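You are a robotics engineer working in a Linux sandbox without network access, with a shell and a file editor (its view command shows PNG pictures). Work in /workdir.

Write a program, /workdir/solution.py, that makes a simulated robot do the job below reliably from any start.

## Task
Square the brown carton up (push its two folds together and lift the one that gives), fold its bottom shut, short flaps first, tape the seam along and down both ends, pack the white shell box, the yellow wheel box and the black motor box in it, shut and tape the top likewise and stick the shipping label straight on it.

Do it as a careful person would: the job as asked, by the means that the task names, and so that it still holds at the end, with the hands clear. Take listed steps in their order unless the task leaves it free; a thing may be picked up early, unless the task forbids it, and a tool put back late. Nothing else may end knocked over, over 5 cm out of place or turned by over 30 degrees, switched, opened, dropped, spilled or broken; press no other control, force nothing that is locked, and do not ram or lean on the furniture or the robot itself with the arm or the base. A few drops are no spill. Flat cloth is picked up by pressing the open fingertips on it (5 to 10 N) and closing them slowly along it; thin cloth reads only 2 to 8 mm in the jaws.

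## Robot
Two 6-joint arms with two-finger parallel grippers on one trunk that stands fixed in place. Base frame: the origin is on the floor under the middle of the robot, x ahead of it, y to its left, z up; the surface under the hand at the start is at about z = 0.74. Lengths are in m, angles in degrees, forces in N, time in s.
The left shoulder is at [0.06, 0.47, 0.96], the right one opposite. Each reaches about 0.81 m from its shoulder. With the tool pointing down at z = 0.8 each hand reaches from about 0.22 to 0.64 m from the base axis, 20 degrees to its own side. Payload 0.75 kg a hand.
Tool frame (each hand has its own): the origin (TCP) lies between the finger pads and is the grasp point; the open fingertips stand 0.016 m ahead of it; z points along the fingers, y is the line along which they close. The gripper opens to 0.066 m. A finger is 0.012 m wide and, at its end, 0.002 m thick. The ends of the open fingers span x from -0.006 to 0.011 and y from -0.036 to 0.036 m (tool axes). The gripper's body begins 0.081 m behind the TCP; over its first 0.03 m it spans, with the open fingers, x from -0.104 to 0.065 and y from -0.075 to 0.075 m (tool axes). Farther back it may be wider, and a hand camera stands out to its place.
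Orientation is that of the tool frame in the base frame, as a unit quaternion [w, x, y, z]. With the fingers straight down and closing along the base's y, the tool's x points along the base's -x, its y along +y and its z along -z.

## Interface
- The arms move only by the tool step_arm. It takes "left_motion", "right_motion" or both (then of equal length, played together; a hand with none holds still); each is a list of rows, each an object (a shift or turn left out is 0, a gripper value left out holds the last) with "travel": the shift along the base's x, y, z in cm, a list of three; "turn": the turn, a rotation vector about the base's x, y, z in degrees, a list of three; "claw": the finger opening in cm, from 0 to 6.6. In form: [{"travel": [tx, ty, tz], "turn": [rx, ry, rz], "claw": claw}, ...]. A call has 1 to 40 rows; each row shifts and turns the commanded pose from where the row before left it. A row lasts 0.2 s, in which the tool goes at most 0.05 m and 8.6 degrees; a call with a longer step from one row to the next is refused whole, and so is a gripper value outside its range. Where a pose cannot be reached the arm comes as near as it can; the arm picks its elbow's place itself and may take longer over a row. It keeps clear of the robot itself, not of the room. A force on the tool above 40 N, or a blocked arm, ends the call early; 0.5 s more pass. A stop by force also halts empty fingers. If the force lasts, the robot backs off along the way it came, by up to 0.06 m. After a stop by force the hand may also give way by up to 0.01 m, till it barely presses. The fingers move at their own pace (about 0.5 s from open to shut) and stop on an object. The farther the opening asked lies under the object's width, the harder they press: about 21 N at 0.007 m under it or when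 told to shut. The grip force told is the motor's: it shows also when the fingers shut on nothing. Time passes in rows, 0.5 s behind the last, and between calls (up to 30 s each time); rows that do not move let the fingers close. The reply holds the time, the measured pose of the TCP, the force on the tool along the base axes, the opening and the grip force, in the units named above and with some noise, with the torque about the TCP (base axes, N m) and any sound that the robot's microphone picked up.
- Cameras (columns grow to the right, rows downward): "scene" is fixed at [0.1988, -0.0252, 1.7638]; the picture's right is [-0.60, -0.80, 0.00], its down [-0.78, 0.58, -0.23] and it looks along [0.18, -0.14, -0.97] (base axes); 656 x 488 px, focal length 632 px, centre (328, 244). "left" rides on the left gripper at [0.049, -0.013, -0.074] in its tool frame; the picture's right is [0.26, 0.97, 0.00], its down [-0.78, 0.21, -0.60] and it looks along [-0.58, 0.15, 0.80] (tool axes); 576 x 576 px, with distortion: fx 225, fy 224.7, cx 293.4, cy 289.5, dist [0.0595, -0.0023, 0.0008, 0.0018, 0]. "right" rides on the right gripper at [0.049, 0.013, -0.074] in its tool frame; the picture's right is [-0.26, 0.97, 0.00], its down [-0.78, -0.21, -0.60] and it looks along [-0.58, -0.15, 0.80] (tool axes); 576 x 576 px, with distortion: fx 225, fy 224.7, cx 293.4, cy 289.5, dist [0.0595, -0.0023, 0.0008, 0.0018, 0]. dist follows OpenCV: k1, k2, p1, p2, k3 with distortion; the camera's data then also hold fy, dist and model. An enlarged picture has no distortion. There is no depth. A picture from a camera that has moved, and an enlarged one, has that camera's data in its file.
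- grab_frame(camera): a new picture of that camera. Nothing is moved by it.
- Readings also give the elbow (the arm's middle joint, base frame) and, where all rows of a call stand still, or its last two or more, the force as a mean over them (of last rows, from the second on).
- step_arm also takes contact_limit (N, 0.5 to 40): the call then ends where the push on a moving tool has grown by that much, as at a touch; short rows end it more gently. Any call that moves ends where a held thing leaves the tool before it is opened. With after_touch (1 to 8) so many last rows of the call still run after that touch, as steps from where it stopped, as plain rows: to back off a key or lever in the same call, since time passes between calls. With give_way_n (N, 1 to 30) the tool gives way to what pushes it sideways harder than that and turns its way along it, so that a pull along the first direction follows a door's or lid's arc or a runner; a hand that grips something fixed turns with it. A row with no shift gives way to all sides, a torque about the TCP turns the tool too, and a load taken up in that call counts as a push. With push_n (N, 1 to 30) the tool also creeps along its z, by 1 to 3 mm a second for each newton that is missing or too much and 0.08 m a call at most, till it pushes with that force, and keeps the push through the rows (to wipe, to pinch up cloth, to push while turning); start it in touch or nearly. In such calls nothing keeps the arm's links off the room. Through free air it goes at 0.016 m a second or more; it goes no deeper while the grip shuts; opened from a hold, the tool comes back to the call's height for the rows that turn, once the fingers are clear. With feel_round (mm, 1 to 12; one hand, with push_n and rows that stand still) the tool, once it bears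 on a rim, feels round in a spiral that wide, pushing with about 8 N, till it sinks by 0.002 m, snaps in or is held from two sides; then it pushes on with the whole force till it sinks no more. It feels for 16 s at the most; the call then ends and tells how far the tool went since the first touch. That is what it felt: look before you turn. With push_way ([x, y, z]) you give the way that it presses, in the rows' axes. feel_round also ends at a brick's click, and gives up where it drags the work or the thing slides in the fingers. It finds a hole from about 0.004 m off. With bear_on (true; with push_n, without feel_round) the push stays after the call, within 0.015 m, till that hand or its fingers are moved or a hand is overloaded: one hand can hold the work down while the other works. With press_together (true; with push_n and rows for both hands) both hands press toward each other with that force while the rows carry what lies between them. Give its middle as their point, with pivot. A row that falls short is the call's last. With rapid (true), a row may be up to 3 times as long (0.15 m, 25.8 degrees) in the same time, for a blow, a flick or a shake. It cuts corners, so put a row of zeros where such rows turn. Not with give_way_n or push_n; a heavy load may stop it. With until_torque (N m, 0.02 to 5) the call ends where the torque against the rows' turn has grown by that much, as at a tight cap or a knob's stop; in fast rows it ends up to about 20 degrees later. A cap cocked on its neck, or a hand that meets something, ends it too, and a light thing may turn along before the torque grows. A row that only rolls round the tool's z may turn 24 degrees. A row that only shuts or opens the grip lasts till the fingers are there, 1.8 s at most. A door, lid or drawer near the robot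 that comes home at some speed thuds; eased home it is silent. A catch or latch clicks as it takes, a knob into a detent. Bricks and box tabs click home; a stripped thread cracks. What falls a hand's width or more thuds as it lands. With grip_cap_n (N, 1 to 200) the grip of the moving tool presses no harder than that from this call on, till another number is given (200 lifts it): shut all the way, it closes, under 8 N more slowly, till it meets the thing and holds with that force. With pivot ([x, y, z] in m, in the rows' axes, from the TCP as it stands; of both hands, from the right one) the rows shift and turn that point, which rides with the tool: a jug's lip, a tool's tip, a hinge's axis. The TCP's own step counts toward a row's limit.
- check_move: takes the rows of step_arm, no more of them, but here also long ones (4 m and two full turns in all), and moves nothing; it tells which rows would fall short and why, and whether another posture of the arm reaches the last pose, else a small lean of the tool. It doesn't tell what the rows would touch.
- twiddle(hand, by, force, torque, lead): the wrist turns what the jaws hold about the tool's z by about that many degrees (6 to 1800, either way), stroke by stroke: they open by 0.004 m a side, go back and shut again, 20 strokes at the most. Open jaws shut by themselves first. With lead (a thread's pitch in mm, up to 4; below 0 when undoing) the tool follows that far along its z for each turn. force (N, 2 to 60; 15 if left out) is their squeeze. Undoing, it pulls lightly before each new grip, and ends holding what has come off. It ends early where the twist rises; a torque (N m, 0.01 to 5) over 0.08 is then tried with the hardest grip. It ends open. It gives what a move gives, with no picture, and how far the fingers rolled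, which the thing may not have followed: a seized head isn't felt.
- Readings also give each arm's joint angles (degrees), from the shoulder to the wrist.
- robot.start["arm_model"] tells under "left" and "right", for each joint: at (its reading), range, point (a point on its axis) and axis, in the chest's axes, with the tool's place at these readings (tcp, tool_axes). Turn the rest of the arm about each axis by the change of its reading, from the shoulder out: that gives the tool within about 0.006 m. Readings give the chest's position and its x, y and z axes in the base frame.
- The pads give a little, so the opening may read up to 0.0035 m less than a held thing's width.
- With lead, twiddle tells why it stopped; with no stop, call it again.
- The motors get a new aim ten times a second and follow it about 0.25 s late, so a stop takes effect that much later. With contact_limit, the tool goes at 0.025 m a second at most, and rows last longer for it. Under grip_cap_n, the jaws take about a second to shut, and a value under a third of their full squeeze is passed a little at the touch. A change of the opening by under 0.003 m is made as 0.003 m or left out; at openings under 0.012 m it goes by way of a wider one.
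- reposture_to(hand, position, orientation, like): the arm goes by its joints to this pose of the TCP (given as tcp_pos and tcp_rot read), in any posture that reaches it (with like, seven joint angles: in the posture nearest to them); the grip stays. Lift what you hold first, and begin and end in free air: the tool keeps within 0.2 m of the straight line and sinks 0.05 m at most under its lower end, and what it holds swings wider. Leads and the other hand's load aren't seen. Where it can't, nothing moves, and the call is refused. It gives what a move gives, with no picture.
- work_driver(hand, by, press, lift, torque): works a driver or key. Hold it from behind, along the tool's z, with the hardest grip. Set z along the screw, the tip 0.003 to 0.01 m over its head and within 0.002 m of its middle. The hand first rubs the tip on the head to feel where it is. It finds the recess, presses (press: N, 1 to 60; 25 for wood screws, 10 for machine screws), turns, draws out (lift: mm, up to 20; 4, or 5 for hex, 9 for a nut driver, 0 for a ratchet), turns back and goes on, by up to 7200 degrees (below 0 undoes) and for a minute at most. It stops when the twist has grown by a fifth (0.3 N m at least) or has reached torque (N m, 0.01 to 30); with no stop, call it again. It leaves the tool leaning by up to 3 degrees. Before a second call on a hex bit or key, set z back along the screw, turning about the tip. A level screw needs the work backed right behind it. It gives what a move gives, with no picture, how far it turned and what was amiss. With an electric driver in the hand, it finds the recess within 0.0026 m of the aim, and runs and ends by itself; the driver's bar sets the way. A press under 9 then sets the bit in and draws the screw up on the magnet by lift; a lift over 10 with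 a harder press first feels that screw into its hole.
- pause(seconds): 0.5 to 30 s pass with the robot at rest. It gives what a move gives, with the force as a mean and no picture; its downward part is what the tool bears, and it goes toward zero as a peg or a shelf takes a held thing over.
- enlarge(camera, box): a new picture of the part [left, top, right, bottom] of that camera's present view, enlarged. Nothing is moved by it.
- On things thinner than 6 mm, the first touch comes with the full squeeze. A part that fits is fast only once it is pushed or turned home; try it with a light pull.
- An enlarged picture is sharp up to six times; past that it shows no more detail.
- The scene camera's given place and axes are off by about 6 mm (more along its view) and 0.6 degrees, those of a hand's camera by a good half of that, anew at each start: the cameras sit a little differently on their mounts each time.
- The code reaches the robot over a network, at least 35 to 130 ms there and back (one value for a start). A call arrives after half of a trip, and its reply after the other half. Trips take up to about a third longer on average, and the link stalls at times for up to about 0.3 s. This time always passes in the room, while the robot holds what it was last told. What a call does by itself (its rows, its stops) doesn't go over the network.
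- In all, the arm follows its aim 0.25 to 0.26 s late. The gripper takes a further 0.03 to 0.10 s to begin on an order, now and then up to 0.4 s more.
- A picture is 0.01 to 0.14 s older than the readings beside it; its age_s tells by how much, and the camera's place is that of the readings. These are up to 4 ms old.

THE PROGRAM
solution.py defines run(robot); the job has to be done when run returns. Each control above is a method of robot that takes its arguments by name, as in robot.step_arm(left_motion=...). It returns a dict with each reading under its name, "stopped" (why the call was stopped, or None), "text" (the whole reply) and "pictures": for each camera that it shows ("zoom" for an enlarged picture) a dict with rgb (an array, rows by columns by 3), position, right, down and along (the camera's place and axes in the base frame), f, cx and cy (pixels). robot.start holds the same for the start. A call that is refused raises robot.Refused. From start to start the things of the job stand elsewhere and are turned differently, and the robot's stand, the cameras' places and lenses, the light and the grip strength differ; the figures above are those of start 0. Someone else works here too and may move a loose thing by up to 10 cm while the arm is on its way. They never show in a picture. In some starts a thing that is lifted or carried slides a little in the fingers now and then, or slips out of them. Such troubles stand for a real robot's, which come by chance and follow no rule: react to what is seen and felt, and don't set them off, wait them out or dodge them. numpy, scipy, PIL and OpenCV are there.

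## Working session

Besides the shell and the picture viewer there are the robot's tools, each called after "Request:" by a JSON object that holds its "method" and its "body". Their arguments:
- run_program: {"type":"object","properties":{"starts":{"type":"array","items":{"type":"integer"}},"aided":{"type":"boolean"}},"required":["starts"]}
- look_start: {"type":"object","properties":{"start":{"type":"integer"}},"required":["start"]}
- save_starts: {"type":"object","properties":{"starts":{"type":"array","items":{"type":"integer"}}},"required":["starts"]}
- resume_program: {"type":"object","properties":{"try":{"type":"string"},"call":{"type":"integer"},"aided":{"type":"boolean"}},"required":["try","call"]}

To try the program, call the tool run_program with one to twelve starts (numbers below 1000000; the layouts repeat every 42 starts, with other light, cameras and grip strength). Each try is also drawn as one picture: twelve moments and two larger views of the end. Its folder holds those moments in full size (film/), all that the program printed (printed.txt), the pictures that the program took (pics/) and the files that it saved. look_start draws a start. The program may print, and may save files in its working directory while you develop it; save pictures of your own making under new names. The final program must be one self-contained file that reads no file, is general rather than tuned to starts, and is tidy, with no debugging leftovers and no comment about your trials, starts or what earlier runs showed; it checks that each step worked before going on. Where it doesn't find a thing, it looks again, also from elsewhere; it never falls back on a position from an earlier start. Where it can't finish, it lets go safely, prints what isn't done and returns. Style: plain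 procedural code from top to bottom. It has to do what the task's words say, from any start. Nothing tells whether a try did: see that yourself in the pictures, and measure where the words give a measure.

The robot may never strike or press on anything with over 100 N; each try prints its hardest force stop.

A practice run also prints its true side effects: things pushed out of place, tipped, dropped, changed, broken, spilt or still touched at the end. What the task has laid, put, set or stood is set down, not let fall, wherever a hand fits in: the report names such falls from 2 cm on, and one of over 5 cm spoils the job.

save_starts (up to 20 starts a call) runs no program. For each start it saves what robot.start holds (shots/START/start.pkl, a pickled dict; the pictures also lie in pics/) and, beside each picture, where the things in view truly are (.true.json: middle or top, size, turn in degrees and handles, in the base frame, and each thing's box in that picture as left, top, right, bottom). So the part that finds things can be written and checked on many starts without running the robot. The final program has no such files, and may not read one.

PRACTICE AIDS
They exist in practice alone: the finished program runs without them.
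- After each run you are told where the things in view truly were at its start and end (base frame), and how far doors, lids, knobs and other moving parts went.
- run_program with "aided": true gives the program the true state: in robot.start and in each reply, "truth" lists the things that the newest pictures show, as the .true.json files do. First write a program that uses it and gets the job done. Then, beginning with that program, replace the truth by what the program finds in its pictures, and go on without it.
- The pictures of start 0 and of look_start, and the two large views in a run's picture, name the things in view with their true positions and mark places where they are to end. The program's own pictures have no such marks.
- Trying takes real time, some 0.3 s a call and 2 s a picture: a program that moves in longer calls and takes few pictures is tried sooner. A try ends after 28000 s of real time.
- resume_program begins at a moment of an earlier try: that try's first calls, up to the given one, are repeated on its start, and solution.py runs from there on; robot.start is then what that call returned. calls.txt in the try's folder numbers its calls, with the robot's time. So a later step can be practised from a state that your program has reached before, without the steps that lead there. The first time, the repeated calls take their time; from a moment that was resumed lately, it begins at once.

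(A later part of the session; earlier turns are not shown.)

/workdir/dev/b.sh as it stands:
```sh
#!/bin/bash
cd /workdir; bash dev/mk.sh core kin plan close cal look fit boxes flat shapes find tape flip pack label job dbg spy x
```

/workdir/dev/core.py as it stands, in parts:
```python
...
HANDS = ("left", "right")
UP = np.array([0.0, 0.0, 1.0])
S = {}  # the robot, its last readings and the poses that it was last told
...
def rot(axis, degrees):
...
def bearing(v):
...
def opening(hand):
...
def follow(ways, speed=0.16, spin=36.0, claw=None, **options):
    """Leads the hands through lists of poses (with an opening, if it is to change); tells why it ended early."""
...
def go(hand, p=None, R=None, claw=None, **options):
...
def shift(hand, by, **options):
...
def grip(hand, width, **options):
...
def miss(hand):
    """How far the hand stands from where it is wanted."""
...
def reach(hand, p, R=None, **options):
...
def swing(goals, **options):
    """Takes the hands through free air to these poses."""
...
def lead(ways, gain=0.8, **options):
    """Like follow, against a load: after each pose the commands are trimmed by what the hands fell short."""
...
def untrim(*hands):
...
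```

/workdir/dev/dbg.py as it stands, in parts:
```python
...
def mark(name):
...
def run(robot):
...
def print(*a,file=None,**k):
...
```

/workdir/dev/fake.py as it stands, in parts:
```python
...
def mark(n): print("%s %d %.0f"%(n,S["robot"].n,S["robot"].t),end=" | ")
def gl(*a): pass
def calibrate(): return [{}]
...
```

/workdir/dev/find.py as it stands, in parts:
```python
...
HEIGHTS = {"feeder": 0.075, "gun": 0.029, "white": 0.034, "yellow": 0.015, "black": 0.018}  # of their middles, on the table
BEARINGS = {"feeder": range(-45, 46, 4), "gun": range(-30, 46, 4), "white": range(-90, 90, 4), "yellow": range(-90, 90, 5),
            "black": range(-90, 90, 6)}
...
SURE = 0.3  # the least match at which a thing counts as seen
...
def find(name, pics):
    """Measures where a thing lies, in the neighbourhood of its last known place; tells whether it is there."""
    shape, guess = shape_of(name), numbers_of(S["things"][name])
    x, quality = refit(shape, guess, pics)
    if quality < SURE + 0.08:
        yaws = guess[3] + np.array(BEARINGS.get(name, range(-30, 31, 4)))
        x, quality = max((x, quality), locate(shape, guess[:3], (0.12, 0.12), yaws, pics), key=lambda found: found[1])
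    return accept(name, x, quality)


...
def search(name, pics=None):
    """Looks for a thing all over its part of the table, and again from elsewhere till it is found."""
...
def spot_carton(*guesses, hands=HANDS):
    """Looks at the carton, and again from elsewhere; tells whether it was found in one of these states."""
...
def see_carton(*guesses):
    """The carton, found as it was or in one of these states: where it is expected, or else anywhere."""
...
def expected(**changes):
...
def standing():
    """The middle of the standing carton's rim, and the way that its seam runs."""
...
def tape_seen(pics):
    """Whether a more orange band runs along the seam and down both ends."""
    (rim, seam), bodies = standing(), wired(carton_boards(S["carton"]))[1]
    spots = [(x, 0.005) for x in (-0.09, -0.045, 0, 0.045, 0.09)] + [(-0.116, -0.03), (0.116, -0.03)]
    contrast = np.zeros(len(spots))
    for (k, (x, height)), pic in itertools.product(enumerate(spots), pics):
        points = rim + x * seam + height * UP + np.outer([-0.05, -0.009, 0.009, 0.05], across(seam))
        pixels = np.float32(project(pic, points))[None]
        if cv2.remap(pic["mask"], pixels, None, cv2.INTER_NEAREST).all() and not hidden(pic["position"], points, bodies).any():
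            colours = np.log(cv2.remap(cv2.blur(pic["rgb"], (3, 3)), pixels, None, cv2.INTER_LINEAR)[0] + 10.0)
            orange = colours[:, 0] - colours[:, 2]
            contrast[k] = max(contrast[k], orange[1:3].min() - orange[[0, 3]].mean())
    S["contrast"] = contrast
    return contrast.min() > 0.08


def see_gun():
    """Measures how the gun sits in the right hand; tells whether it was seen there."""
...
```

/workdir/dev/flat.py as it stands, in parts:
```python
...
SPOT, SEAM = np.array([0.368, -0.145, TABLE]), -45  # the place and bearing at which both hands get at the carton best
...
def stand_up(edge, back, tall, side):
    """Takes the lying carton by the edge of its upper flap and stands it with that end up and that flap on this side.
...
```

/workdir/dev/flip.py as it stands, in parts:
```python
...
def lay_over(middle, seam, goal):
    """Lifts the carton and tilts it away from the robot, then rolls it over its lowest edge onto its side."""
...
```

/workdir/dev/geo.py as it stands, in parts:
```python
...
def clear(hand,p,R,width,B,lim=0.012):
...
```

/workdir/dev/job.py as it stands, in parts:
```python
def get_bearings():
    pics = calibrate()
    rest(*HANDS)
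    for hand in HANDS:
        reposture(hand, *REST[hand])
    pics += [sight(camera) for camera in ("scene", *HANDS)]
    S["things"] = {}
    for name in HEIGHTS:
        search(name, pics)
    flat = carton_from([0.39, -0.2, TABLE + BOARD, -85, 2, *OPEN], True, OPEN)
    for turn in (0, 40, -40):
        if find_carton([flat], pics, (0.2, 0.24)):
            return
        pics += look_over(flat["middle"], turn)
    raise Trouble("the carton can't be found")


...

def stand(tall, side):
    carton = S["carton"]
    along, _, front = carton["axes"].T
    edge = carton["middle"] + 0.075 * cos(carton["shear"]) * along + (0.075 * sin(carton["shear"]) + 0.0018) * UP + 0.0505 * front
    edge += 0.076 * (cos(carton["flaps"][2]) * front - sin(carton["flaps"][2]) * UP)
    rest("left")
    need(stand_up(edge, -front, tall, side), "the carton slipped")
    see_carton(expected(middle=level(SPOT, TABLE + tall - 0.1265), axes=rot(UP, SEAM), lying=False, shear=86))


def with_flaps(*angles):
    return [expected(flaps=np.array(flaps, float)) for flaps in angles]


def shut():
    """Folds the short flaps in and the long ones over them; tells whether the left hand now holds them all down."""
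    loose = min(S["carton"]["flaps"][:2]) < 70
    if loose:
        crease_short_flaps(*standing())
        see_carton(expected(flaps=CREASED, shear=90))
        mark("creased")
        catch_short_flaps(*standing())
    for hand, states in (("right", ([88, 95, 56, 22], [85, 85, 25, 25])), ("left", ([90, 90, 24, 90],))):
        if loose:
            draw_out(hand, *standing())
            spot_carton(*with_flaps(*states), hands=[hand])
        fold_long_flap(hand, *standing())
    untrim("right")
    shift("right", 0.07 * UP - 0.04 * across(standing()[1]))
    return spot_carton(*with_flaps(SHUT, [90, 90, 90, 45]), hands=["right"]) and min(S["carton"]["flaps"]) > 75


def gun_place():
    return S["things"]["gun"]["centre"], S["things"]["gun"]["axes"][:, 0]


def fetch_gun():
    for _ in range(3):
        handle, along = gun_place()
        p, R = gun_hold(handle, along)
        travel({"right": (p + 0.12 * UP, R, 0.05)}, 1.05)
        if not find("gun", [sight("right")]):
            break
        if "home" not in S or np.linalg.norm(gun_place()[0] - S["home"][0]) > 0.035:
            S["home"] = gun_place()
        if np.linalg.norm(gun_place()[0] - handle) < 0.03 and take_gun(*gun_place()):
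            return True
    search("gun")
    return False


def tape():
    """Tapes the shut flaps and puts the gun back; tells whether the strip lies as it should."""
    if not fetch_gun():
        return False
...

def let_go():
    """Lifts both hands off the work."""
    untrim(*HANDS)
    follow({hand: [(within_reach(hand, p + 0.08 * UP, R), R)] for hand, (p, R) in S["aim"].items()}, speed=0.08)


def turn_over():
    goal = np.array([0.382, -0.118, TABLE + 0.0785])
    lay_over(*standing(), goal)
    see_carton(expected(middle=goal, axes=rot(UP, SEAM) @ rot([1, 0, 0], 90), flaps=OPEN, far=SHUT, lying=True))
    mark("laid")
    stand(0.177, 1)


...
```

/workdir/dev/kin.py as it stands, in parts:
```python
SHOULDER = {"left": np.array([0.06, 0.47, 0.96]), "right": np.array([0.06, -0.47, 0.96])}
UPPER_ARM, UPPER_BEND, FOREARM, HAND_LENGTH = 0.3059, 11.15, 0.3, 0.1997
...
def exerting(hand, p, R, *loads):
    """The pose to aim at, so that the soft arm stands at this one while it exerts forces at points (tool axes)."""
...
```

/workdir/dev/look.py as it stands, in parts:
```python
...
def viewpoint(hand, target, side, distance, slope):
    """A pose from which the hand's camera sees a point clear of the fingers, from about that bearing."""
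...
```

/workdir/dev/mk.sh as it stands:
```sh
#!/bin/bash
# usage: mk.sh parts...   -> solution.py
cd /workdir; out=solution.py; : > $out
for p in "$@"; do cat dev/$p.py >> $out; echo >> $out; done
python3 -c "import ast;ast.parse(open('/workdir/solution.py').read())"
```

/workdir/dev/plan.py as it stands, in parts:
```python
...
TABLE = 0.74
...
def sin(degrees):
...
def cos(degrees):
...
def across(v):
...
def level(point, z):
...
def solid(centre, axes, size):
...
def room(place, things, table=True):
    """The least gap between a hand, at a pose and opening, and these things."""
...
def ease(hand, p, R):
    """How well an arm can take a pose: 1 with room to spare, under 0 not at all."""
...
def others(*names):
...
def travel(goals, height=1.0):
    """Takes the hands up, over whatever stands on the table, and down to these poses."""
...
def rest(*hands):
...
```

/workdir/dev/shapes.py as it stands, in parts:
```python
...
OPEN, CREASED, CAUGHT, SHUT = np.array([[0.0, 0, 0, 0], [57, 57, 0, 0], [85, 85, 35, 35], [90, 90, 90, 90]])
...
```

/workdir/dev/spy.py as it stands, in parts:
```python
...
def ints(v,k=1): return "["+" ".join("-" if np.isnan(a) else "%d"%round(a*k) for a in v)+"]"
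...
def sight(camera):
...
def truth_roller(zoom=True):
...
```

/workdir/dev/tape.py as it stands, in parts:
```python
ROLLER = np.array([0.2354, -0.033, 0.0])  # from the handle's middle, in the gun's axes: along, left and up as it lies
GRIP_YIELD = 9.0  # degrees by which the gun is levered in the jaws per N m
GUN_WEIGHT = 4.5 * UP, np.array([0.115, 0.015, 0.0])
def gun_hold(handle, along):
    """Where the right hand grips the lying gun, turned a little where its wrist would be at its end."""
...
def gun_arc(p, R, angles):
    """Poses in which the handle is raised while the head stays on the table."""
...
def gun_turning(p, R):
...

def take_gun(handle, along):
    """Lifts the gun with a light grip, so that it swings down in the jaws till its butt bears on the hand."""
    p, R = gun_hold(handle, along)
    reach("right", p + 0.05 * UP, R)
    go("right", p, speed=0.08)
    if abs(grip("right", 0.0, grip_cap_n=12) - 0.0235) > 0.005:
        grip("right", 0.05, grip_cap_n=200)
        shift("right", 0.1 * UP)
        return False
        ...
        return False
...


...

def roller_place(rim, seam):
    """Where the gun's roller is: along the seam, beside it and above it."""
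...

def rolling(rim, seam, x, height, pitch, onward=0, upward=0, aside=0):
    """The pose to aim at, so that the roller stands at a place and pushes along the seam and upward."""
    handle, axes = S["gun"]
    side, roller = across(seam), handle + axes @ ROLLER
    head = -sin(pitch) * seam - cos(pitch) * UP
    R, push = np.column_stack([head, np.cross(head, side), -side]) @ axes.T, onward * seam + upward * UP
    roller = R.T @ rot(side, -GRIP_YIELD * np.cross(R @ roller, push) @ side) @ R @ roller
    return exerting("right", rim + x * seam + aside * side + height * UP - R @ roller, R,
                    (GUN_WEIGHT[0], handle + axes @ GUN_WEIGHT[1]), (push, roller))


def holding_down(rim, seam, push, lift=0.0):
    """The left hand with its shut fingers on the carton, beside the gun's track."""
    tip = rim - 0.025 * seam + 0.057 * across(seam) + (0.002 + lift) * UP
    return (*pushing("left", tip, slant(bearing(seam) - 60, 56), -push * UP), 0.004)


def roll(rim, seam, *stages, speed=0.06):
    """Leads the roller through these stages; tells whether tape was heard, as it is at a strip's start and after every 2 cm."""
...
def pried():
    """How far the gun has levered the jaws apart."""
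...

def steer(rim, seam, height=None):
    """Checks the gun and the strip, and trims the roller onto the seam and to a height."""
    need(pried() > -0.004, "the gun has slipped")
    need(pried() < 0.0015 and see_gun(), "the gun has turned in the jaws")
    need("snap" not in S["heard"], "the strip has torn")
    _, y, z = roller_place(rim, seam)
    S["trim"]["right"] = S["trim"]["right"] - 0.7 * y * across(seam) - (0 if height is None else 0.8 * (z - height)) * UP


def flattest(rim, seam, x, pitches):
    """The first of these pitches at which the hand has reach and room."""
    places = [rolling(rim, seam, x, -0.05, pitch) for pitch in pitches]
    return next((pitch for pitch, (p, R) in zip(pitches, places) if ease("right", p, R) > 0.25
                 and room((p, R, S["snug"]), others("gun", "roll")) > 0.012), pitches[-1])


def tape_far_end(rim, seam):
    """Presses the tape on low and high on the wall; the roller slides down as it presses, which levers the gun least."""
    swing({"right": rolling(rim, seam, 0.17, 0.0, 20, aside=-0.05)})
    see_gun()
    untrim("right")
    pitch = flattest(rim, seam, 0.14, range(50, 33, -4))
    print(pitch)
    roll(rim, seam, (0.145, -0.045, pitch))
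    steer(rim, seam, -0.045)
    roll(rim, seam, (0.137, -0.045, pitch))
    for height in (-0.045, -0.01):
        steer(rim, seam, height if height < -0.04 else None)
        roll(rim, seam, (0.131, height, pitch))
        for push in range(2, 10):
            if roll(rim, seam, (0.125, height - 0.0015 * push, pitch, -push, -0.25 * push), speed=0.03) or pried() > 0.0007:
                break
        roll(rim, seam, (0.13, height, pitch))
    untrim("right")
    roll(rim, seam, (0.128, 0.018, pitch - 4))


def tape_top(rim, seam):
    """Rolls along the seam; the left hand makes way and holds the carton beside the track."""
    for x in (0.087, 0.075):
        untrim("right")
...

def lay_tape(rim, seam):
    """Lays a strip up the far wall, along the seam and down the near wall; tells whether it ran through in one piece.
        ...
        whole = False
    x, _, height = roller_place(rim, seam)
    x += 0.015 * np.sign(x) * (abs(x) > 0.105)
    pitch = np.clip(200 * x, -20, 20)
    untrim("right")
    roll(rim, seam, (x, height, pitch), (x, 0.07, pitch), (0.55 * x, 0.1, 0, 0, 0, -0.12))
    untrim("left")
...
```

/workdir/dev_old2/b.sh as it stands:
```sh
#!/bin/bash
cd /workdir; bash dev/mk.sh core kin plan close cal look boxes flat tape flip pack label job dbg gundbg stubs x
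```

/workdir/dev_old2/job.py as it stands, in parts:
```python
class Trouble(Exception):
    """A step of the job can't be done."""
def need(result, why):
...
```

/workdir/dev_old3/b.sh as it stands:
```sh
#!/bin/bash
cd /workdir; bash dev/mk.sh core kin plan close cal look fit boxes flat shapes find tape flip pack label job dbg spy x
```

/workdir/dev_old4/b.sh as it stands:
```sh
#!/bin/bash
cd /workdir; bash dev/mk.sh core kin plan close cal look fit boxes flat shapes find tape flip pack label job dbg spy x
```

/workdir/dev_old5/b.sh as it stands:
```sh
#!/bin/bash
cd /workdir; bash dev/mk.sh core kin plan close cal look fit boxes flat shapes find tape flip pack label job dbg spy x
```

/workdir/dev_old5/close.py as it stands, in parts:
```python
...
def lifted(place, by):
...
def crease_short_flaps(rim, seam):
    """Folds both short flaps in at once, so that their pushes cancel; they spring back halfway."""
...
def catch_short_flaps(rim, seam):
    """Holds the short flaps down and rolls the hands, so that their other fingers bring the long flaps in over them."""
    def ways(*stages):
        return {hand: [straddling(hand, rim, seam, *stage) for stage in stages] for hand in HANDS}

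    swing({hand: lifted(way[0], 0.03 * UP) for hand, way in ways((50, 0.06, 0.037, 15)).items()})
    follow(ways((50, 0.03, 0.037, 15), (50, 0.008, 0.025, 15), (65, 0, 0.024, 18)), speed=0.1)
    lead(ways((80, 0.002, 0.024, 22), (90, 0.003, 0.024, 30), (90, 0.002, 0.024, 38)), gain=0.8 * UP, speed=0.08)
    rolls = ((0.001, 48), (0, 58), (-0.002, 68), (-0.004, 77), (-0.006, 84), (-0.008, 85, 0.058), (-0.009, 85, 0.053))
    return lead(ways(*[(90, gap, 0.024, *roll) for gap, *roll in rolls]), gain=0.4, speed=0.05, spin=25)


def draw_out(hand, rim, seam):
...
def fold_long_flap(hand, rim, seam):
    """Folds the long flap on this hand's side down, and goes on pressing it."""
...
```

```bash
cd /workdir && cat > /tmp/e.py <<'E'
import re
def sub(f,a,b):
    s=open('dev/'+f).read(); assert s.count(a)==1,(f,a,s.count(a)); open('dev/'+f,'w').write(s.replace(a,b))
def block(f,start,end,new):
    s=open('dev/'+f).read(); i=s.index(start); j=s.index(end,i) if end else len(s); open('dev/'+f,'w').write(s[:i]+new+s[j:])
E
cat > /tmp/e1.py <<'E'
exec(open('/tmp/e.py').read())
# tape
block('tape.py','def take_gun','def roller_place','''def holds_gun():
    return S["gripping"]["right"] and opening("right") > 0.017


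def take_gun(handle, along):
    """Lifts the gun with a light grip, so that it swings down in the jaws till its butt bears on the hand."""
    p, R = gun_hold(handle, along)
    reach("right", p + 0.05 * UP, R)
    go("right", p, speed=0.08)
    way = gun_arc(p, R, (15, 30, 42, 50, 60))
    if abs(miss("right")[2]) < 0.01 and abs(grip("right", 0.0, grip_cap_n=12) - 0.0235) < 0.005:
        follow({"right": way + [lifted(way[-1], 0.04 * UP)]}, speed=0.08)
        grip("right", 0.0, grip_cap_n=200)
    if holds_gun():
        go("right", gun_turning(p, R))
        swing({"right": (gun_turning(p, R), rot(UP, 180) @ R)})
        S["gun"] = np.array([-0.012, 0, -0.03]), rot([0, 1, 0], -46) @ rot([1, 0, 0], 180)
        if holds_gun() and see_gun():
            return True
    return_gun(handle, along)
    return False


def return_gun(handle, along):
    """Lays the gun down, head first, and leaves the hand open above it."""
    p, R = gun_hold(handle, along)
    way = gun_arc(p + 0.002 * UP, R, (60, 50, 42, 30, 15, 0))
    untrim("right")
    for turn in (180, 0):
        if holds_gun():
            swing({"right": (gun_turning(p, R), rot(UP, turn) @ R)})
    if holds_gun():
        follow({"right": [lifted(way[0], 0.04 * UP), way[0], way[1]]}, speed=0.1)
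    if holds_gun():
        grip("right", 0.0, grip_cap_n=12)
        follow({"right": way[2:]}, speed=0.06)
    grip("right", 0.045, grip_cap_n=200)
    travel({"right": (p + 0.12 * UP, R)}, 0.88)


''')
block('tape.py','def rolling','def holding_down','''def rolling(rim, seam, x, height, pitch, onward=0, upward=0, aside=0):
    """The pose to aim at, so that the roller stands at a place and pushes along the seam and upward.

    Where that would stretch the arm too far, the gun is slewed a little toward the shoulder.
    """
    handle, axes = S["gun"]
    side, roller = across(seam), handle + axes @ ROLLER
    head, place = -sin(pitch) * seam - cos(pitch) * UP, rim + x * seam + aside * side + height * UP
    R, push = np.column_stack([head, np.cross(head, side), -side]) @ axes.T, onward * seam + upward * UP
    span = np.linalg.norm(place - R @ (roller + HAND_LENGTH * UP) - SHOULDER["right"])
    R = rot(UP, -np.clip(220 * (span - 0.565), 0, 10) * (pitch > 0)) @ R
    roller = R.T @ rot(side, -GRIP_YIELD * np.cross(R @ roller, push) @ side) @ R @ roller
    return exerting("right", place - R @ roller, R, (GUN_WEIGHT[0], handle + axes @ GUN_WEIGHT[1]), (push, roller))


''')
block('tape.py','def steer','def lay_tape','''def steer(rim, seam, height=None):
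    """Checks the gun and the strip, and trims the roller onto the seam and to a height."""
    need(holds_gun(), "the gun has slipped")
    need(pried() < 0.003 and see_gun(), "the gun has turned in the jaws")
    need("snap" not in S["heard"], "the strip has torn")
    _, y, z = roller_place(rim, seam)
    S["trim"]["right"] = S["trim"]["right"] - 0.7 * y * across(seam) - (0 if height is None else 0.8 * (z - height)) * UP


def flattest(rim, seam, x, height, pitches):
    """The first of these pitches at which the hand has reach and room."""
    places = [rolling(rim, seam, x, height, pitch) for pitch in pitches]
    return next((pitch for pitch, (p, R) in zip(pitches, places) if ease("right", p, R) > 0.25
                 and room((p, R, S["snug"]), others("gun", "roll")) > 0.012), pitches[-1])


def press_wall(rim, seam, end, height, pitch):
    """Presses on the far (1) or near (-1) wall, ever harder, and tells how deep the tape was heard to take.

    The roller slides down as it presses, which levers the gun least.
    """
    roll(rim, seam, (0.131 * end, height, pitch))
    loose, depth = pried(), 0
    for push in range(2, 11):
        if roll(rim, seam, (0.125 * end, height - 0.0015 * push, pitch, -push * end, -0.25 * push), speed=0.03):
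            depth = -roller_place(rim, seam)[2]
        if depth or pried() > loose + 0.0007:
            break
    roll(rim, seam, (0.131 * end, height - 0.004, pitch))
    return depth


def tape_far_end(rim, seam):
    """Starts the strip low on the far wall, and presses it on again under the rim."""
    swing({"right": rolling(rim, seam, 0.17, 0.0, 20, aside=-0.05)})
    see_gun()
    untrim("right")
    pitch = flattest(rim, seam, 0.14, -0.05, range(50, 33, -4))
    print(pitch)
    roll(rim, seam, (0.145, -0.045, pitch))
    steer(rim, seam, -0.045)
    for height in (-0.045, -0.04, -0.035):
        roll(rim, seam, (0.137, height, pitch))
        steer(rim, seam, height)
        if press_wall(rim, seam, 1, height, pitch):
            break
    else:
        raise Trouble("the tape doesn't take")
    steer(rim, seam)
    press_wall(rim, seam, 1, -0.01, pitch)
    untrim("right")
    roll(rim, seam, (0.128, 0.018, pitch - 4))


def make_way(rim, seam):
    """The left hand leaves the seam and holds the carton beside the gun's track."""
    untrim("left")
    follow({"left": [lifted(S["aim"]["left"], 0.025 * UP), lifted(S["aim"]["left"], 0.04 * UP + 0.06 * across(seam))]})
    follow({"left": [holding_down(rim, seam, 0, 0.03), holding_down(rim, seam, 0, 0.01), holding_down(rim, seam, 11)]}, speed=0.08)


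def tape_top(rim, seam):
    """Rolls along the seam, and presses harder wherever the tape isn't heard to run."""
    for x in (0.087, 0.075):
        untrim("right")
        roll(rim, seam, (0.112, 0.026, 30), (x + 0.012, 0.024, 16), (x + 0.008, 0.02, 2))
        steer(rim, seam, 0.019)
        roll(rim, seam, (x + 0.005, 0.014, -2, 0, -7), (x, 0.014, -5, 0, -11))
        if roller_place(rim, seam)[0] < 0.116:
            break
    S["trim"]["right"][2] = 0
    push, heard_at = 11, roller_place(rim, seam)[0]
    for step, x in enumerate(np.arange(0.069, -0.1, -0.012)):
        if step == 3:
            make_way(rim, seam)
        if step % 3 == 0:
            steer(rim, seam)
        for push in range(push, 21, 3):
            if roll(rim, seam, (x, 0.014, -8, 0, -push)):
                heard_at = roller_place(rim, seam)[0]
            if heard_at - roller_place(rim, seam)[0] < 0.024:
                break
    follow({"left": [holding_down(rim, seam, 17)]})
    steer(rim, seam)
    roll(rim, seam, (-0.11, 0.014, -10, 0, -10), (-0.12, 0.012, -14, 0, -8), speed=0.03)


def tape_near_end(rim, seam):
    """Presses the tape on under the near rim, and then low on the wall."""
    def pitch_at(height):
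        return flattest(rim, seam, -0.13, height - 0.012, range(-78, -55, 2))

    roll(rim, seam, (-0.126, 0.008, -25, 0, -3), *[(-0.131, -0.004, pitch) for pitch in np.linspace(-35, pitch_at(-0.004), 4)])
    height, depth = -0.004, 0
    for _ in range(5):
        for _ in range(2):
            steer(rim, seam)
            roll(rim, seam, (-0.133, height, pitch_at(height)))
            S["trim"]["right"][2] -= 0.8 * (roller_place(rim, seam)[2] - height)
        depth = max(depth, press_wall(rim, seam, -1, height, pitch_at(height)))
        print("   near", pitch_at(height), ints([height, depth, pried() * 10], 1e3))
        if depth > 0.027:
            break
        height = -0.028 if depth else height
    mark("down")
    pitch = pitch_at(height)
    untrim("right")
    roll(rim, seam, (-0.14, height, pitch + 7), (-0.15, height, -50), (-0.165, height, -35), (-0.18, -0.025, -20))
    see_gun()


''')
sub('tape.py','''    x, _, height = roller_place(rim, seam)
    x += 0.015 * np.sign(x) * (abs(x) > 0.105)
    pitch = np.clip(200 * x, -20, 20)
    untrim("right")
''','''    x, _, height = roller_place(rim, seam)
    x += 0.015 * np.sign(x) * (abs(x) > 0.105)
    pitch = np.clip(200 * x, -20, 20)
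    untrim("right")
''')
# find
sub('find.py','"gun": range(-30, 46, 4)','"gun": range(-48, 49, 4)')
sub('find.py','    if quality < SURE + 0.08:\n        yaws','    if quality < SURE + 0.08 or name == "gun":  # the gun\'s round roll matches at any bearing\n        yaws')
sub('find.py','(0.12, 0.12), yaws, pics)','(0.13, 0.13), yaws, pics)')
sub('find.py','[(-0.116, -0.03), (0.116, -0.03)]','[(-0.118, -0.021), (0.118, -0.021)]')
sub('find.py','0.05], across(seam))','0.05], rot(UP, S["carton"]["shear"]) @ seam)')
# close
sub('close.py','''    follow(ways((50, 0.03, 0.037, 15), (50, 0.008, 0.025, 15), (65, 0, 0.024, 18)), speed=0.1)
    lead(ways((80, 0.002, 0.024, 22), (90, 0.003, 0.024, 30), (90, 0.002, 0.024, 38)), gain=0.8 * UP, speed=0.08)
    rolls = ((0.001, 48), (0, 58), (-0.002, 68), (-0.004, 77), (-0.006, 84), (-0.008, 85, 0.058), (-0.009, 85, 0.053))
    return lead(ways(*[(90, gap, 0.024, *roll) for gap, *roll in rolls]), gain=0.4, speed=0.05, spin=25)
''','''    follow(ways((50, 0.03, 0.037, 15), (50, 0.008, 0.028, 15), (65, 0, 0.027, 17)), speed=0.1)
    down = (80, 0.002, 0.027, 19), (90, 0.002, 0.027, 23), (90, 0.002, 0.025, 30), (90, 0.002, 0.024, 38)
    rolls = (0.001, 48), (0, 58), (-0.002, 68), (-0.004, 77), (-0.006, 84), (-0.008, 85, 0.058), (-0.009, 85, 0.053)
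    if not (lead(ways(*down), gain=0.8 * UP, speed=0.08)
            or lead(ways(*[(90, gap, 0.024, *roll) for gap, *roll in rolls]), gain=0.4, speed=0.05, spin=25)):
        return True
    follow(ways((90, 0.005, 0.025, 30), (65, 0.005, 0.028, 17), (50, 0.03, 0.037, 15), (50, 0.06, 0.037, 15)), speed=0.08)
    return False
''')
sub('close.py','''bring the long flaps in over them."""''','''bring the long flaps in over them.

    Tells whether that went through; where a flap jams, the hands back out.
    """''')
# job
block('job.py','def stand(tall','def with_flaps','''def stand(tall, side):
    upright = expected(middle=level(SPOT, TABLE + tall - 0.1265), axes=rot(UP, SEAM), lying=False, shear=86)
    for _ in range(3):
        carton = S["carton"]
        along, _, front = carton["axes"].T
        edge = carton["middle"] + 0.075 * cos(carton["shear"]) * along + (0.075 * sin(carton["shear"]) + 0.0018) * UP + 0.0505 * front
        edge += 0.076 * (cos(carton["flaps"][2]) * front - sin(carton["flaps"][2]) * UP)
        rest("left")
        states = [upright] if stand_up(edge, -front, tall, side) else [upright, carton]
        if not see_carton(*states)["lying"]:
            return
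    raise Trouble("the carton can't be stood up")


''')
block('job.py','def shut()','def let_go','''def shut():
    """Folds the short flaps in and the long ones over them; tells whether the left hand now holds them all down."""
    loose = min(S["carton"]["flaps"][:2]) < 70
    if loose:
        crease_short_flaps(*standing())
        see_carton(expected(flaps=CREASED, shear=90))
        mark("creased")
        if not catch_short_flaps(*standing()):
            return False
    for hand, states in (("right", ([88, 95, 56, 22], [85, 85, 25, 25])), ("left", ([90, 90, 24, 90],))):
        if loose:
            draw_out(hand, *standing())
            if not spot_carton(*with_flaps(*states), hands=[hand]):
                return False
        fold_long_flap(hand, *standing())
    untrim("right")
    shift("right", 0.07 * UP - 0.04 * across(standing()[1]))
    return spot_carton(*with_flaps(SHUT, [90, 90, 90, 45]), hands=["right"]) and min(S["carton"]["flaps"]) > 75


def gun_place():
    return S["things"]["gun"]["centre"], S["things"]["gun"]["axes"][:, 0]


def gun_at(place, distance):
    return np.linalg.norm(gun_place()[0] - place[0]) < distance and gun_place()[1] @ place[1] > cos(400 * distance)


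def fetch_gun():
    """Takes the gun where two looks agree that it lies; tells whether the right hand holds it."""
    for _ in range(5):
        place = gun_place()
        p, R = gun_hold(*place)
        travel({"right": (p + 0.12 * UP, R, 0.05)}, 1.05)
        if not find("gun", [sight("right")]):
            break
        if gun_at(place, 0.025):
            if not S["borrowed"] and not (S["home"] and gun_at(S["home"], 0.03)):
                S["home"] = gun_place()
            S["borrowed"] = True
            if take_gun(*gun_place()):
                return True
    search("gun")
    return False


def put_gun_back():
    """Lays the gun where it lay; where it has slipped on the way, it is taken up again."""
    return_gun(*S["home"])
    for _ in range(3):
        if find("gun", [sight("right")]) and gun_at(S["home"], 0.035):
            S["borrowed"] = False
            return
        if fetch_gun():
            return_gun(*S["home"])
    raise Trouble("the gun can't be put back")


def tape():
    """Tapes the shut flaps and puts the gun back; tells whether the strip lies as it should."""
    if not fetch_gun():
        return False
    rim, seam = S["frame"] = standing()
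    mark("gun")
    whole = lay_tape(rim, seam)
    print("   whole", whole)
    put_gun_back()
    if not (whole and spot_carton(*with_flaps(SHUT))):
        return False
    rim, seam = standing()
    pics = [sight(hand) for hand in HANDS]
    travel({hand: viewpoint(hand, rim + 0.11 * out, bearing(out), 0.24, 48) for hand, out in zip(HANDS, (-seam, seam))}, rim[2] + 0.12)
    return tape_seen(pics + [sight(hand) for hand in HANDS])


def seal():
    for _ in range(4):
        if shut():
            mark("shut")
            if tape():
                return
        let_go()
        see_carton(*with_flaps(SHUT, CAUGHT, CREASED))
    raise Trouble("the carton doesn't stay shut")


''')
sub('job.py','    S["things"] = {}\n','    S.update(things={}, home=None, borrowed=False)\n')
E
grep -n '"tape"' dev/*.py | grep -v "^dev/x_\|stubs" | cut -c1-160
```

```text
dev/dry.py:35:    TAG[0]="tape"; lay_tape(rim,X)
dev/dry.py:40:        if t=="tape" and h=="right": k+="F" if (p-rim)@X>0 else "N"
dev/job.py:137:    S["things"]["tape"] = solid(rim + 0.003 * UP, S["carton"]["axes"], (0.23, 0.04, 0.006))
dev/job.py:153:                del S["things"]["tape"]
dev/spy.py:67:    r=_tape_seen(pics); log_look("tape",pics,None,None); print("   tape",ints(S["contrast"],100),r); return r
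```

```bash
cd /workdir && python3 /tmp/e1.py && cat > /tmp/e2.py <<'E'
exec(open('/tmp/e.py').read())
sub('tape.py','''    if abs(miss("right")[2]) < 0.01 and abs(grip("right", 0.0, grip_cap_n=12) - 0.0235) < 0.005:
        follow({"right": way + [lifted(way[-1], 0.04 * UP)]}, speed=0.08)
        grip("right", 0.0, grip_cap_n=200)
''','''    if abs(miss("right")[2]) < 0.012 and abs(grip("right", 0.0, grip_cap_n=12) - 0.0235) < 0.005:
        follow({"right": way + [lifted(way[-1], 0.04 * UP)]}, speed=0.08)
        grip("right", 0.0, grip_cap_n=200)
    else:
        grip("right", 0.05)
''')
block('tape.py','    height, depth = -0.004, 0','    untrim("right")\n    roll(rim, seam, (-0.14, height','''    for height in (-0.002, -0.024, -0.024, -0.02, -0.024):
        for _ in range(2):
            steer(rim, seam)
            roll(rim, seam, (-0.133, height, pitch_at(height)))
            S["trim"]["right"][2] -= 0.8 * (roller_place(rim, seam)[2] - height)
        depth = press_wall(rim, seam, -1, height, pitch_at(height))
        print("   near", pitch_at(height), ints([height, depth, pried() * 10], 1e3))
        if depth > 0.022:
            break
    mark("down")
    pitch = pitch_at(height)
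''')
sub('job.py','''    return_gun(*S["home"])
    for _ in range(3):
        if find("gun", [sight("right")]) and gun_at(S["home"], 0.035):
            S["borrowed"] = False
            return
        if fetch_gun():
            return_gun(*S["home"])
''','''    for again in range(4):
        if again:
            fetch_gun()
        return_gun(*S["home"])
        if find("gun", [sight("right")]) and gun_at(S["home"], 0.035):
            S["borrowed"] = False
            return
''')
sub('job.py','''    print("   whole", whole)
''','''    print("   whole", whole)
    S["things"]["tape"] = solid(rim + 0.003 * UP, S["carton"]["axes"], (0.23, 0.04, 0.006))
''')
sub('job.py','''    lay_over(*standing(), goal)
''','''    del S["things"]["tape"]
    lay_over(*standing(), goal)
''')
E
python3 /tmp/e2.py; sed -i 's/^def gl(\*a): pass/def gl(*a): pass\ndef ints(v,k=1): return ""/' dev/fake.py; for s in "0" "0.1 1" "0.15 2"; do python3 dev/fake.py $s | tail -4 | cut -c1-400; done
```

```text
   near -72 
down 410 626 |    whole True
seal2 430 669 | label 459 747 | 
calls 461 t 751 cpu 6
   near -72 
down 439 682 |    whole True
seal2 459 725 | label 488 803 | 
calls 490 t 807 cpu 7
   near -72 
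down 513 772 |    whole True
seal2 533 815 | label 562 892 | 
calls 564 t 896 cpu 9
```

```bash
cd /workdir && cat > dev/x.py <<'E'
TAIL=40; RESUME=264
def body():
    S["step"]="x"; rim,seam=S["frame"]; S["borrowed"]=True; S["heard"].clear()
    roll(rim, seam, (-0.11, 0.014, -10, 0, -10), (-0.12, 0.012, -14, 0, -8), speed=0.03)
    _pw=press_wall
    def pw(*a):
        r=_pw(*a); print("      true",ints(truth_roller()[0],1e3),"est",ints(roller_place(rim,seam),1e3)); return r
    globals()["press_wall"]=pw
    tape_near_end(rim,seam)
    x,_,height=roller_place(rim,seam); x-=0.015
    untrim("right"); roll(rim, seam, (x, height, -20), (x, 0.07, -20), (0.55 * x, 0.1, 0, 0, 0, -0.12)); untrim("left"); shift("left",0.06*UP)
    print(S["heard"])
    S["things"]["tape"] = solid(rim + 0.003 * UP, S["carton"]["axes"], (0.23, 0.04, 0.006))
    put_gun_back()
    print(spot_carton(*with_flaps(SHUT)))
    rim, seam = standing()
    pics = [sight(hand) for hand in HANDS]
    travel({hand: viewpoint(hand, rim + 0.11 * out, bearing(out), 0.24, 48) for hand, out in zip(HANDS, (-seam, seam))}, rim[2] + 0.12)
    tape_seen(pics + [sight(hand) for hand in HANDS])
E
bash dev/b.sh
```

```text
(no output)
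```

Request:
{"method": "resume_program", "body": {"try": "122_start32", "call": 264, "aided": true}}

```text
start 32: the program ran to its end; ended at 520 s after 53 calls; force stops 0; side effects: sold shell is still touched; sold wheels is still touched; sold motor is still touched; picture: runs/126_start32/film.png
truly, at the start (base frame, m): brown carton middle [0.424, -0.041, 0.742], turned -67.0 degrees; white shell box middle [0.557, 0.174, 0.774], turned 21.0 degrees; brown carton inside top [0.383, -0.058, 0.818], turned -67.0 degrees; yellow wheel box middle [0.348, 0.156, 0.755], turned 122.0 degrees; black motor box middle [0.368, 0.301, 0.758], turned -63.0 degrees; shipping label middle [0.509, 0.303, 0.815], turned -84.0 degrees; brown carton left bottom flap middle [0.332, -0.041, 0.748], turned to 0.0 degrees (shut 90.0, open 0.0); brown carton front bottom flap middle [0.342, -0.075, 0.742], turned to 0.0 degrees (shut 90.0, open 0.0); brown carton left wall middle [0.41, -0.008, 0.748], turned to 2.0 degrees (shut 90.0, open 0.0); brown carton back bottom flap middle [0.4, -0.213, 0.751], turned to 0.0 degrees (shut 90.0, open 0.0); brown carton back wall middle [0.482, -0.179, 0.751], turned to 178.0 degrees (shut 90.0, open 0.0); brown carton left top flap middle [0.488, 0.025, 0.748], turned to 0.0 degrees (shut 90.0, open 0.0); brown carton front top flap middle [0.506, -0.006, 0.742], turned to 0.0 degrees (shut 90.0, open 0.0); brown carton back top flap middle [0.564, -0.145, 0.751], turned to 0.0 degrees (shut 90.0, open 0.0); label feeder middle [0.547, 0.307, 0.777], turned -84.0 degrees; red tape gun middle [0.489, -0.399, 0.769], turned 7.0 degrees
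truly, at the end (base frame, m): brown carton middle [0.416, -0.079, 0.866], turned 142.0 degrees; brown carton inside top [0.369, -0.139, 0.911], turned 142.0 degrees; black motor box middle [0.006, -0.067, 0.851], turned -90.0 degrees; shipping label middle [0.509, 0.303, 0.815], turned -84.0 degrees; brown carton left bottom flap middle [0.428, -0.188, 0.913], turned to 90.0 degrees (shut 90.0, open 0.0); brown carton right bottom flap middle [0.314, -0.094, 0.913], turned to 90.0 degrees (shut 90.0, open 0.0); brown carton right wall middle [0.283, -0.072, 0.866], turned to 92.4 degrees (shut 90.0, open 0.0); brown carton left wall middle [0.459, -0.21, 0.866], turned to 92.4 degrees (shut 90.0, open 0.0); brown carton back bottom flap middle [0.35, -0.173, 0.917], turned to 90.0 degrees (shut 90.0, open 0.0); brown carton front bottom flap middle [0.392, -0.109, 0.917], turned to 90.3 degrees (shut 90.0, open 0.0); brown carton back wall middle [0.326, -0.204, 0.866], turned to 87.6 degrees (shut 90.0, open 0.0); brown carton right top flap middle [0.283, -0.072, 0.782], turned to 0.0 degrees (shut 90.0, open 0.0); brown carton left top flap middle [0.459, -0.21, 0.782], turned to -0.0 degrees (shut 90.0, open 0.0); red tape gun middle [0.491, -0.391, 0.769], turned 18.0 degrees; brown carton back top flap middle [0.326, -0.204, 0.778], turned to -0.2 degrees (shut 90.0, open 0.0); brown carton front top flap middle [0.416, -0.079, 0.778], turned to 0.2 degrees (shut 90.0, open 0.0)
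truly, parts that move: brown carton left bottom flap turns from 90 (shut) to 0 (open) degrees: 0 at the start, 0 to 90 on the way, 90 at the end; brown carton front bottom flap turns from 90 (shut) to 0 (open) degrees: 0 at the start, 0 to 90.3 on the way, 90.3 at the end; brown carton left wall turns from 90 (shut) to 0 (open) degrees: 2 at the start, 2 to 92.4 on the way, 92.4 at the end; brown carton back bottom flap turns from 90 (shut) to 0 (open) degrees: 0 at the start, 0 to 90.3 on the way, 90 at the end; brown carton back wall turns from 90 (shut) to 0 (open) degrees: 178 at the start, 87.6 to 178 on the way, 87.6 at the end; brown carton left top flap turns from 90 (shut) to 0 (open) degrees: 0 at the start, 0 to 0 on the way, -0 at the end; brown carton front top flap turns from 90 (shut) to 0 (open) degrees: 0 at the start, 0 to 0.2 on the way, 0.2 at the end; brown carton back top flap turns from 90 (shut) to 0 (open) degrees: 0 at the start, -0.2 to 0 on the way, -0.2 at the end
restored 125 call 264
      true [-134 -4 -17] est [-127 -1 -7]
   near -78 [-2 14 2]
      true [-136 -12 -38] est [-128 -2 -27]
   near -78 [-24 33 6]
## MARK down call 287 t=463.4
  !! call 290 heard: snap
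{'heard', 'snap'}
   gun [405 -436 767] 18 q0.60 err [-2 1 -2] 0.5 moved [9 -9 0]
   std [370 -142 866] -38.4 th93 [90 90 89 89] q[36] err [-1 -1 0] -0.2 1 [0 0 -1 -1]
True
   tape [72 80 82 85 85 87 76] True
## END call 317
```

```bash
cd /workdir && cat > /tmp/e3.py <<'E'
exec(open('/tmp/e.py').read())
sub('job.py','''def gun_at(place, distance):
    return np.linalg.norm(gun_place()[0] - place[0]) < distance and gun_place()[1] @ place[1] > cos(400 * distance)''','''def gun_at(place, distance=0.035, degrees=21):
    return np.linalg.norm(gun_place()[0] - place[0]) < distance and gun_place()[1] @ place[1] > cos(degrees)''')
sub('job.py','gun_at(place, 0.025)','gun_at(place, 0.025, 10)')
sub('job.py','gun_at(S["home"], 0.03)','gun_at(S["home"])')
sub('job.py','gun_at(S["home"], 0.035)','gun_at(S["home"])')
E
python3 /tmp/e3.py; echo "TAIL=2" > dev/x.py; bash dev/b.sh
```

```text
(no output)
```

Request:
{"method": "run_program", "body": {"starts": [24], "aided": true}}

```text
start 24: the program ran to its end; ended at 1138 s after 704 calls; force stops 0; side effects: none; picture: runs/127_start24/film.png
truly, at the start (base frame, m): brown carton middle [0.479, -0.199, 0.742], turned -72.0 degrees; white shell box middle [0.446, -0.015, 0.774], turned 11.0 degrees; brown carton inside top [0.436, -0.213, 0.818], turned -72.0 degrees; yellow wheel box middle [0.362, 0.071, 0.755], turned 180.0 degrees; black motor box middle [0.439, 0.146, 0.758], turned 7.0 degrees; shipping label middle [0.533, 0.105, 0.815], turned -86.0 degrees; brown carton left bottom flap middle [0.387, -0.192, 0.748], turned to 0.0 degrees (shut 90.0, open 0.0); brown carton front bottom flap middle [0.394, -0.226, 0.742], turned to 0.0 degrees (shut 90.0, open 0.0); brown carton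 left wall middle [0.468, -0.166, 0.748], turned to 2.0 degrees (shut 90.0, open 0.0); brown carton back bottom flap middle [0.441, -0.369, 0.751], turned to 0.0 degrees (shut 90.0, open 0.0); brown carton left top flap middle [0.548, -0.139, 0.748], turned to 0.0 degrees (shut 90.0, open 0.0); brown carton back wall middle [0.525, -0.341, 0.751], turned to 178.0 degrees (shut 90.0, open 0.0); brown carton front top flap middle [0.563, -0.171, 0.742], turned to 0.0 degrees (shut 90.0, open 0.0); label feeder middle [0.571, 0.107, 0.777], turned -86.0 degrees; brown carton back top flap middle [0.609, -0.314, 0.751], turned to 0.0 degrees (shut 90.0, open 0.0); red tote middle [0.475, 0.42, 0.754], turned -90.0 degrees
truly, at the end (base frame, m): brown carton middle [0.338, -0.203, 0.793], turned 138.0 degrees; white shell box middle [0.369, -0.165, 0.781], turned -42.0 degrees; brown carton inside top [0.39, -0.147, 0.748], turned 138.0 degrees; yellow wheel box middle [0.384, -0.091, 0.762], turned 131.0 degrees; black motor box middle [0.446, -0.154, 0.765], turned -43.0 degrees; shipping label middle [0.417, -0.11, 0.845], turned -133.0 degrees; brown carton front top flap middle [0.364, -0.175, 0.843], turned to 90.1 degrees (shut 90.0, open 0.0); red tote middle [0.475, 0.42, 0.754], turned -90.0 degrees; brown carton left top flap middle [0.441, -0.195, 0.839], turned to 89.8 degrees (shut 90.0, open 0.0); brown carton left wall middle [0.47, -0.219, 0.792], turned to 87.6 degrees (shut 90.0, open 0.0); red tape gun middle [0.492, -0.551, 0.769], turned 5.0 degrees; brown carton back top flap middle [0.411, -0.114, 0.843], turned to 90.2 degrees (shut 90.0, open 0.0); brown carton right top flap middle [0.334, -0.094, 0.839], turned to 89.8 degrees (shut 90.0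, open 0.0); clear wheel tube middle [0.493, 0.612, 0.766], turned -92.0 degrees; brown carton front bottom flap middle [0.364, -0.175, 0.742], turned to 90.0 degrees (shut 90.0, open 0.0); brown carton left bottom flap middle [0.441, -0.195, 0.745], turned to 89.7 degrees (shut 90.0, open 0.0)
truly, parts that move: brown carton left bottom flap turns from 90 (shut) to 0 (open) degrees: 0 at the start, 0 to 111.1 on the way, 89.7 at the end; brown carton front bottom flap turns from 90 (shut) to 0 (open) degrees: 0 at the start, 0 to 90.3 on the way, 90 at the end; brown carton left wall turns from 90 (shut) to 0 (open) degrees: 2 at the start, 2 to 135 on the way, 87.6 at the end; brown carton back bottom flap turns from 90 (shut) to 0 (open) degrees: 0 at the start, -8.6 to 90.4 on the way, 90 at the end; brown carton left top flap turns from 90 (shut) to 0 (open) degrees: 0 at the start, 0 to 106.3 on the way, 89.8 at the end; brown carton back wall turns from 90 (shut) to 0 (open) degrees: 178 at the start, 45 to 178 on the way, 92.4 at the end; brown carton front top flap turns from 90 (shut) to 0 (open) degrees: 0 at the start, -94.8 to 90.4 on the way, 90.1 at the end; brown carton back top flap turns from 90 (shut) to 0 (open) degrees: 0 at the start, -97.8 to 90.3 on the way, 90.2 at the end
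## MARK label call 700 t=1130.8
## END call 704
```

```bash
cd /workdir; d=$(ls -d runs/* | tail -1); echo $d; sed -n '/MARK stand/,$p' $d/log.txt | cut -c1-150
```

```text
runs/127_start24
## MARK stand call 156 t=297.5
   std [377 -158 867] -45.7 th89 [58 61 0 -8] q[40] err [-2 0 1] -0.1 0 [-1 0 -1 0]
## MARK creased call 168 t=313.4
   std [374 -159 867] -41.5 th87 [88 95 57 29] q[43 34] err [-1 1 1] 0.1 -0 [-1 -10 1 0]
   std [379 -153 868] -41.5 th88 [89 89 31 91] q[40] err [-2 1 2] -0.3 0 [-1 -1 0 1]
   std [374 -159 868] -41.0 th87 [90 90 90 91] q[41 32] err [-1 1 2] 0.0 -0 [0 0 1 1]
## MARK shut call 225 t=387.4
   gun [398 -579 770] 7 q0.62 err [0 -1 1] 0.3 moved [-1 -1 -2]
## MARK gun call 241 t=422.0
50
   near -78 [-2 0 5]
   near -78 [-24 31 5]
## MARK down call 316 t=498.6
  !! call 319 heard: snap
   whole True
   gun [402 -578 770] 6 q0.62 err [1 -1 1] 0.7 moved [3 0 0]
   std [375 -158 867] -41.0 th88 [89 90 89 90] q[39] err [-1 2 1] -0.0 0 [-1 0 -1 0]
   tape [76 77 77 76 70 83 82] True
## MARK seal call 343 t=553.3
   lie [390 -117 819] -44.3 th93 [0 0 0 5] q[43] err [-1 1 0] 0.1 0 [0 0 -1 -]
## MARK laid call 358 t=589.4
   std [371 -149 796] -45.6 th92 [0 -1 -6 -1] q[35] err [-1 1 3] -0.1 -0 [0 -1 6 -2]
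## MARK turn call 377 t=621.2
   std [367 -152 793] -43.8 th92 [1 -1 -50 -48] q[43] err [-1 0 0] -0.0 -0 [1 -1 -1 -1]
   black [8 -68 845] -90 q0.47 err [-3 -1 -6] 0.2 moved [-1 -1 -4]
   black [426 -164 766] -45 q0.52 err [-1 0 1] -0.3 moved [-3 6 -5]
   std [367 -151 793] -43.9 th92 [0 -1 -50 -47] q[44] err [-1 1 0] 0.0 -0 [0 -1 -1 -1]
   yellow [6 42 845] -90 q0.57 err [-3 0 -3] -0.2 moved [-1 -1 -3]
   yellow [366 -98 763] -51 q0.44 err [-1 0 1] -0.1 moved [7 -1 -3]
   std [367 -151 793] -43.8 th92 [0 -1 -50 -47] q[44] err [-1 0 0] 0.1 -0 [0 -1 -1 0]
   white [-81 -1 864] 90 q0.66 err [-3 0 -3] 0.5 moved [0 -1 0]
   white [350 -170 782] -44 q0.64 err [-1 0 0] 0.1 moved [-1 -2 -3]
   std [367 -151 793] -43.8 th92 [0 -1 -50 -47] q[42] err [-1 0 0] 0.1 -0 [0 -1 -1 -1]
   std [365 -152 795] -43.1 th92 [1 -1 -4 -2] q[36] err [-1 1 2] 0.3 -0 [1 -1 -1 -2]
## MARK pack call 465 t=776.0
   std [365 -151 793] -42.3 th92 [56 56 -3 -2] q[42] err [-1 2 1] 0.2 -0 [0 0 0 -1]
## MARK creased call 477 t=792.4
   std [369 -153 793] -40.7 th92 [86 96 58 12] q[39 30] err [0 1 0] 0.2 -1 [-2 -8 1 -1]
   std [369 -153 794] -40.8 th93 [89 89 16 91] q[40] err [-1 1 2] -0.3 0 [-1 -1 0 1]
   std [370 -155 793] -40.5 th92 [89 89 89 91] q[46 37] err [0 1 1] 0.1 -0 [-1 -1 0 1]
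## MARK shut call 537 t=870.1
   gun [402 -578 770] 6 q0.62 err [1 -1 1] 0.7 moved [0 0 0]
## MARK gun call 552 t=904.1
50
   near -76 [-2 8 0]
   near -70 [-24 0 8]
   near -70 [-24 25 11]
## MARK down call 623 t=974.8
  !! call 626 heard: snap
   whole True
   gun [401 -578 771] 6 q0.62 err [0 -1 2] 0.6 moved [0 0 1]
   std [368 -153 793] -41.4 th92 [91 90 90 89] q[43] err [-1 1 1] -0.1 0 [1 0 0 -1]
   tape [76 79 79 76 70 85 85] True
## MARK seal2 call 653 t=1031.6
   feeder [531 106 819] 4 q0.60 err [-2 1 4] 0.0 moved [-1 0 1]
   feeder [526 106 818] 4 q0.35 err [-7 1 3] -0.2 moved [-6 0 -2]
   label [416 -109 847] -43 q0.57 err [-1 1 2] 0.4 moved [19 11 -1]
   label [416 -109 847] -43 q0.57 err [-1 1 2] 0.3 moved [-1 0 0]
## MARK label call 700 t=1130.8
## END call 704
```

```bash
cd /workdir && for d in runs/121_start* runs/122_start* runs/127_start24; do python3 - $d <<'E'
import sys,os,glob,time
d=sys.argv[1]; v=sorted(glob.glob(d+'/views/*')); f=lambda p:time.strftime("%H:%M:%S",time.gmtime(os.path.getmtime(p)))
print(d,f(d+'/solution.py'),f(v[0]),f(v[-1]),f(d+'/film.png'),len(v),len(glob.glob(d+'/pics/*.png')),open(d+'/calls.txt').read().splitlines()[-1][:40])
E
done; ls -l --time-style=full-iso runs/127_start24/pics | head -8; uptime; ps aux --sort=-%cpu | head -5 | cut -c1-150
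```

```text
runs/121_start0 19:40:13 20:57:24 20:57:25 00:00:00 100 310 890 1457.4 s grab_frame
runs/121_start16 19:40:49 20:57:16 20:57:16 00:00:00 62 182 596 1060.7 s grab_frame
runs/121_start19 19:40:52 20:57:07 20:57:07 00:00:00 44 127 445 808.8 s grab_frame
runs/121_start24 19:40:52 20:57:08 20:57:08 00:00:00 16 49 193 401.8 s grab_frame
runs/121_start5 19:40:51 20:57:20 20:57:20 00:00:00 77 206 740 1359.2 s grab_frame
runs/122_start0 21:10:23 21:14:17 22:12:17 00:00:00 113 181 926 1476.5 s grab_frame
runs/122_start16 21:10:18 21:14:03 22:07:54 00:00:00 100 164 819 1342.5 s grab_frame
runs/122_start24 21:10:23 21:14:15 21:58:39 00:00:00 72 122 613 995.6 s grab_frame
runs/122_start32 21:10:23 21:14:16 22:02:56 00:00:00 98 147 697 1056.2 s grab_frame
runs/127_start24 23:06:53 23:09:04 23:45:27 00:00:00 82 138 704 1137.6 s grab_frame
total 66604
-rw-r--r-- 1 agent agent    274 1970-01-01 00:00:00.000000000 +0000 000_left.json
-rw-r--r-- 1 agent agent 536731 1970-01-01 00:00:00.000000000 +0000 000_left.png
-rw-r--r-- 1 agent agent    279 1970-01-01 00:00:00.000000000 +0000 000_right.json
-rw-r--r-- 1 agent agent 472839 1970-01-01 00:00:00.000000000 +0000 000_right.png
-rw-r--r-- 1 agent agent    196 1970-01-01 00:00:00.000000000 +0000 000_scene.json
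-rw-r--r-- 1 agent agent 491004 1970-01-01 00:00:00.000000000 +0000 000_scene.png
-rw-r--r-- 1 agent agent    276 1970-01-01 00:00:00.000000000 +0000 002_left.json
 23:48:29 up 16:08,  0 users,  load average: 0.11, 0.10, 0.06
USER       PID %CPU %MEM    VSZ   RSS TTY      STAT START   TIME COMMAND
agent    15123  1.6  0.0   5784  2992 ?        S    23:48   0:00 bash /dev/fd/3
root        50  0.4  0.0      0     0 ?        S    07:39   4:13 [kswapd0]
root         1  0.2  0.3  64228 13048 ?        S<Ll 07:39   2:36 /process_api --firecracker-init --addr 0.0.0.0:2024 --max-ws-buffer-size 32768 --blocTraceback (most recent call last):
  File "<stdin>", line 3, in <module>
IndexError: list index out of range
Traceback (most recent call last):
  File "<stdin>", line 3, in <module>
IndexError: list index out of range
Traceback (most recent call last):
  File "<stdin>", line 3, in <module>
IndexError: list index out of range
```

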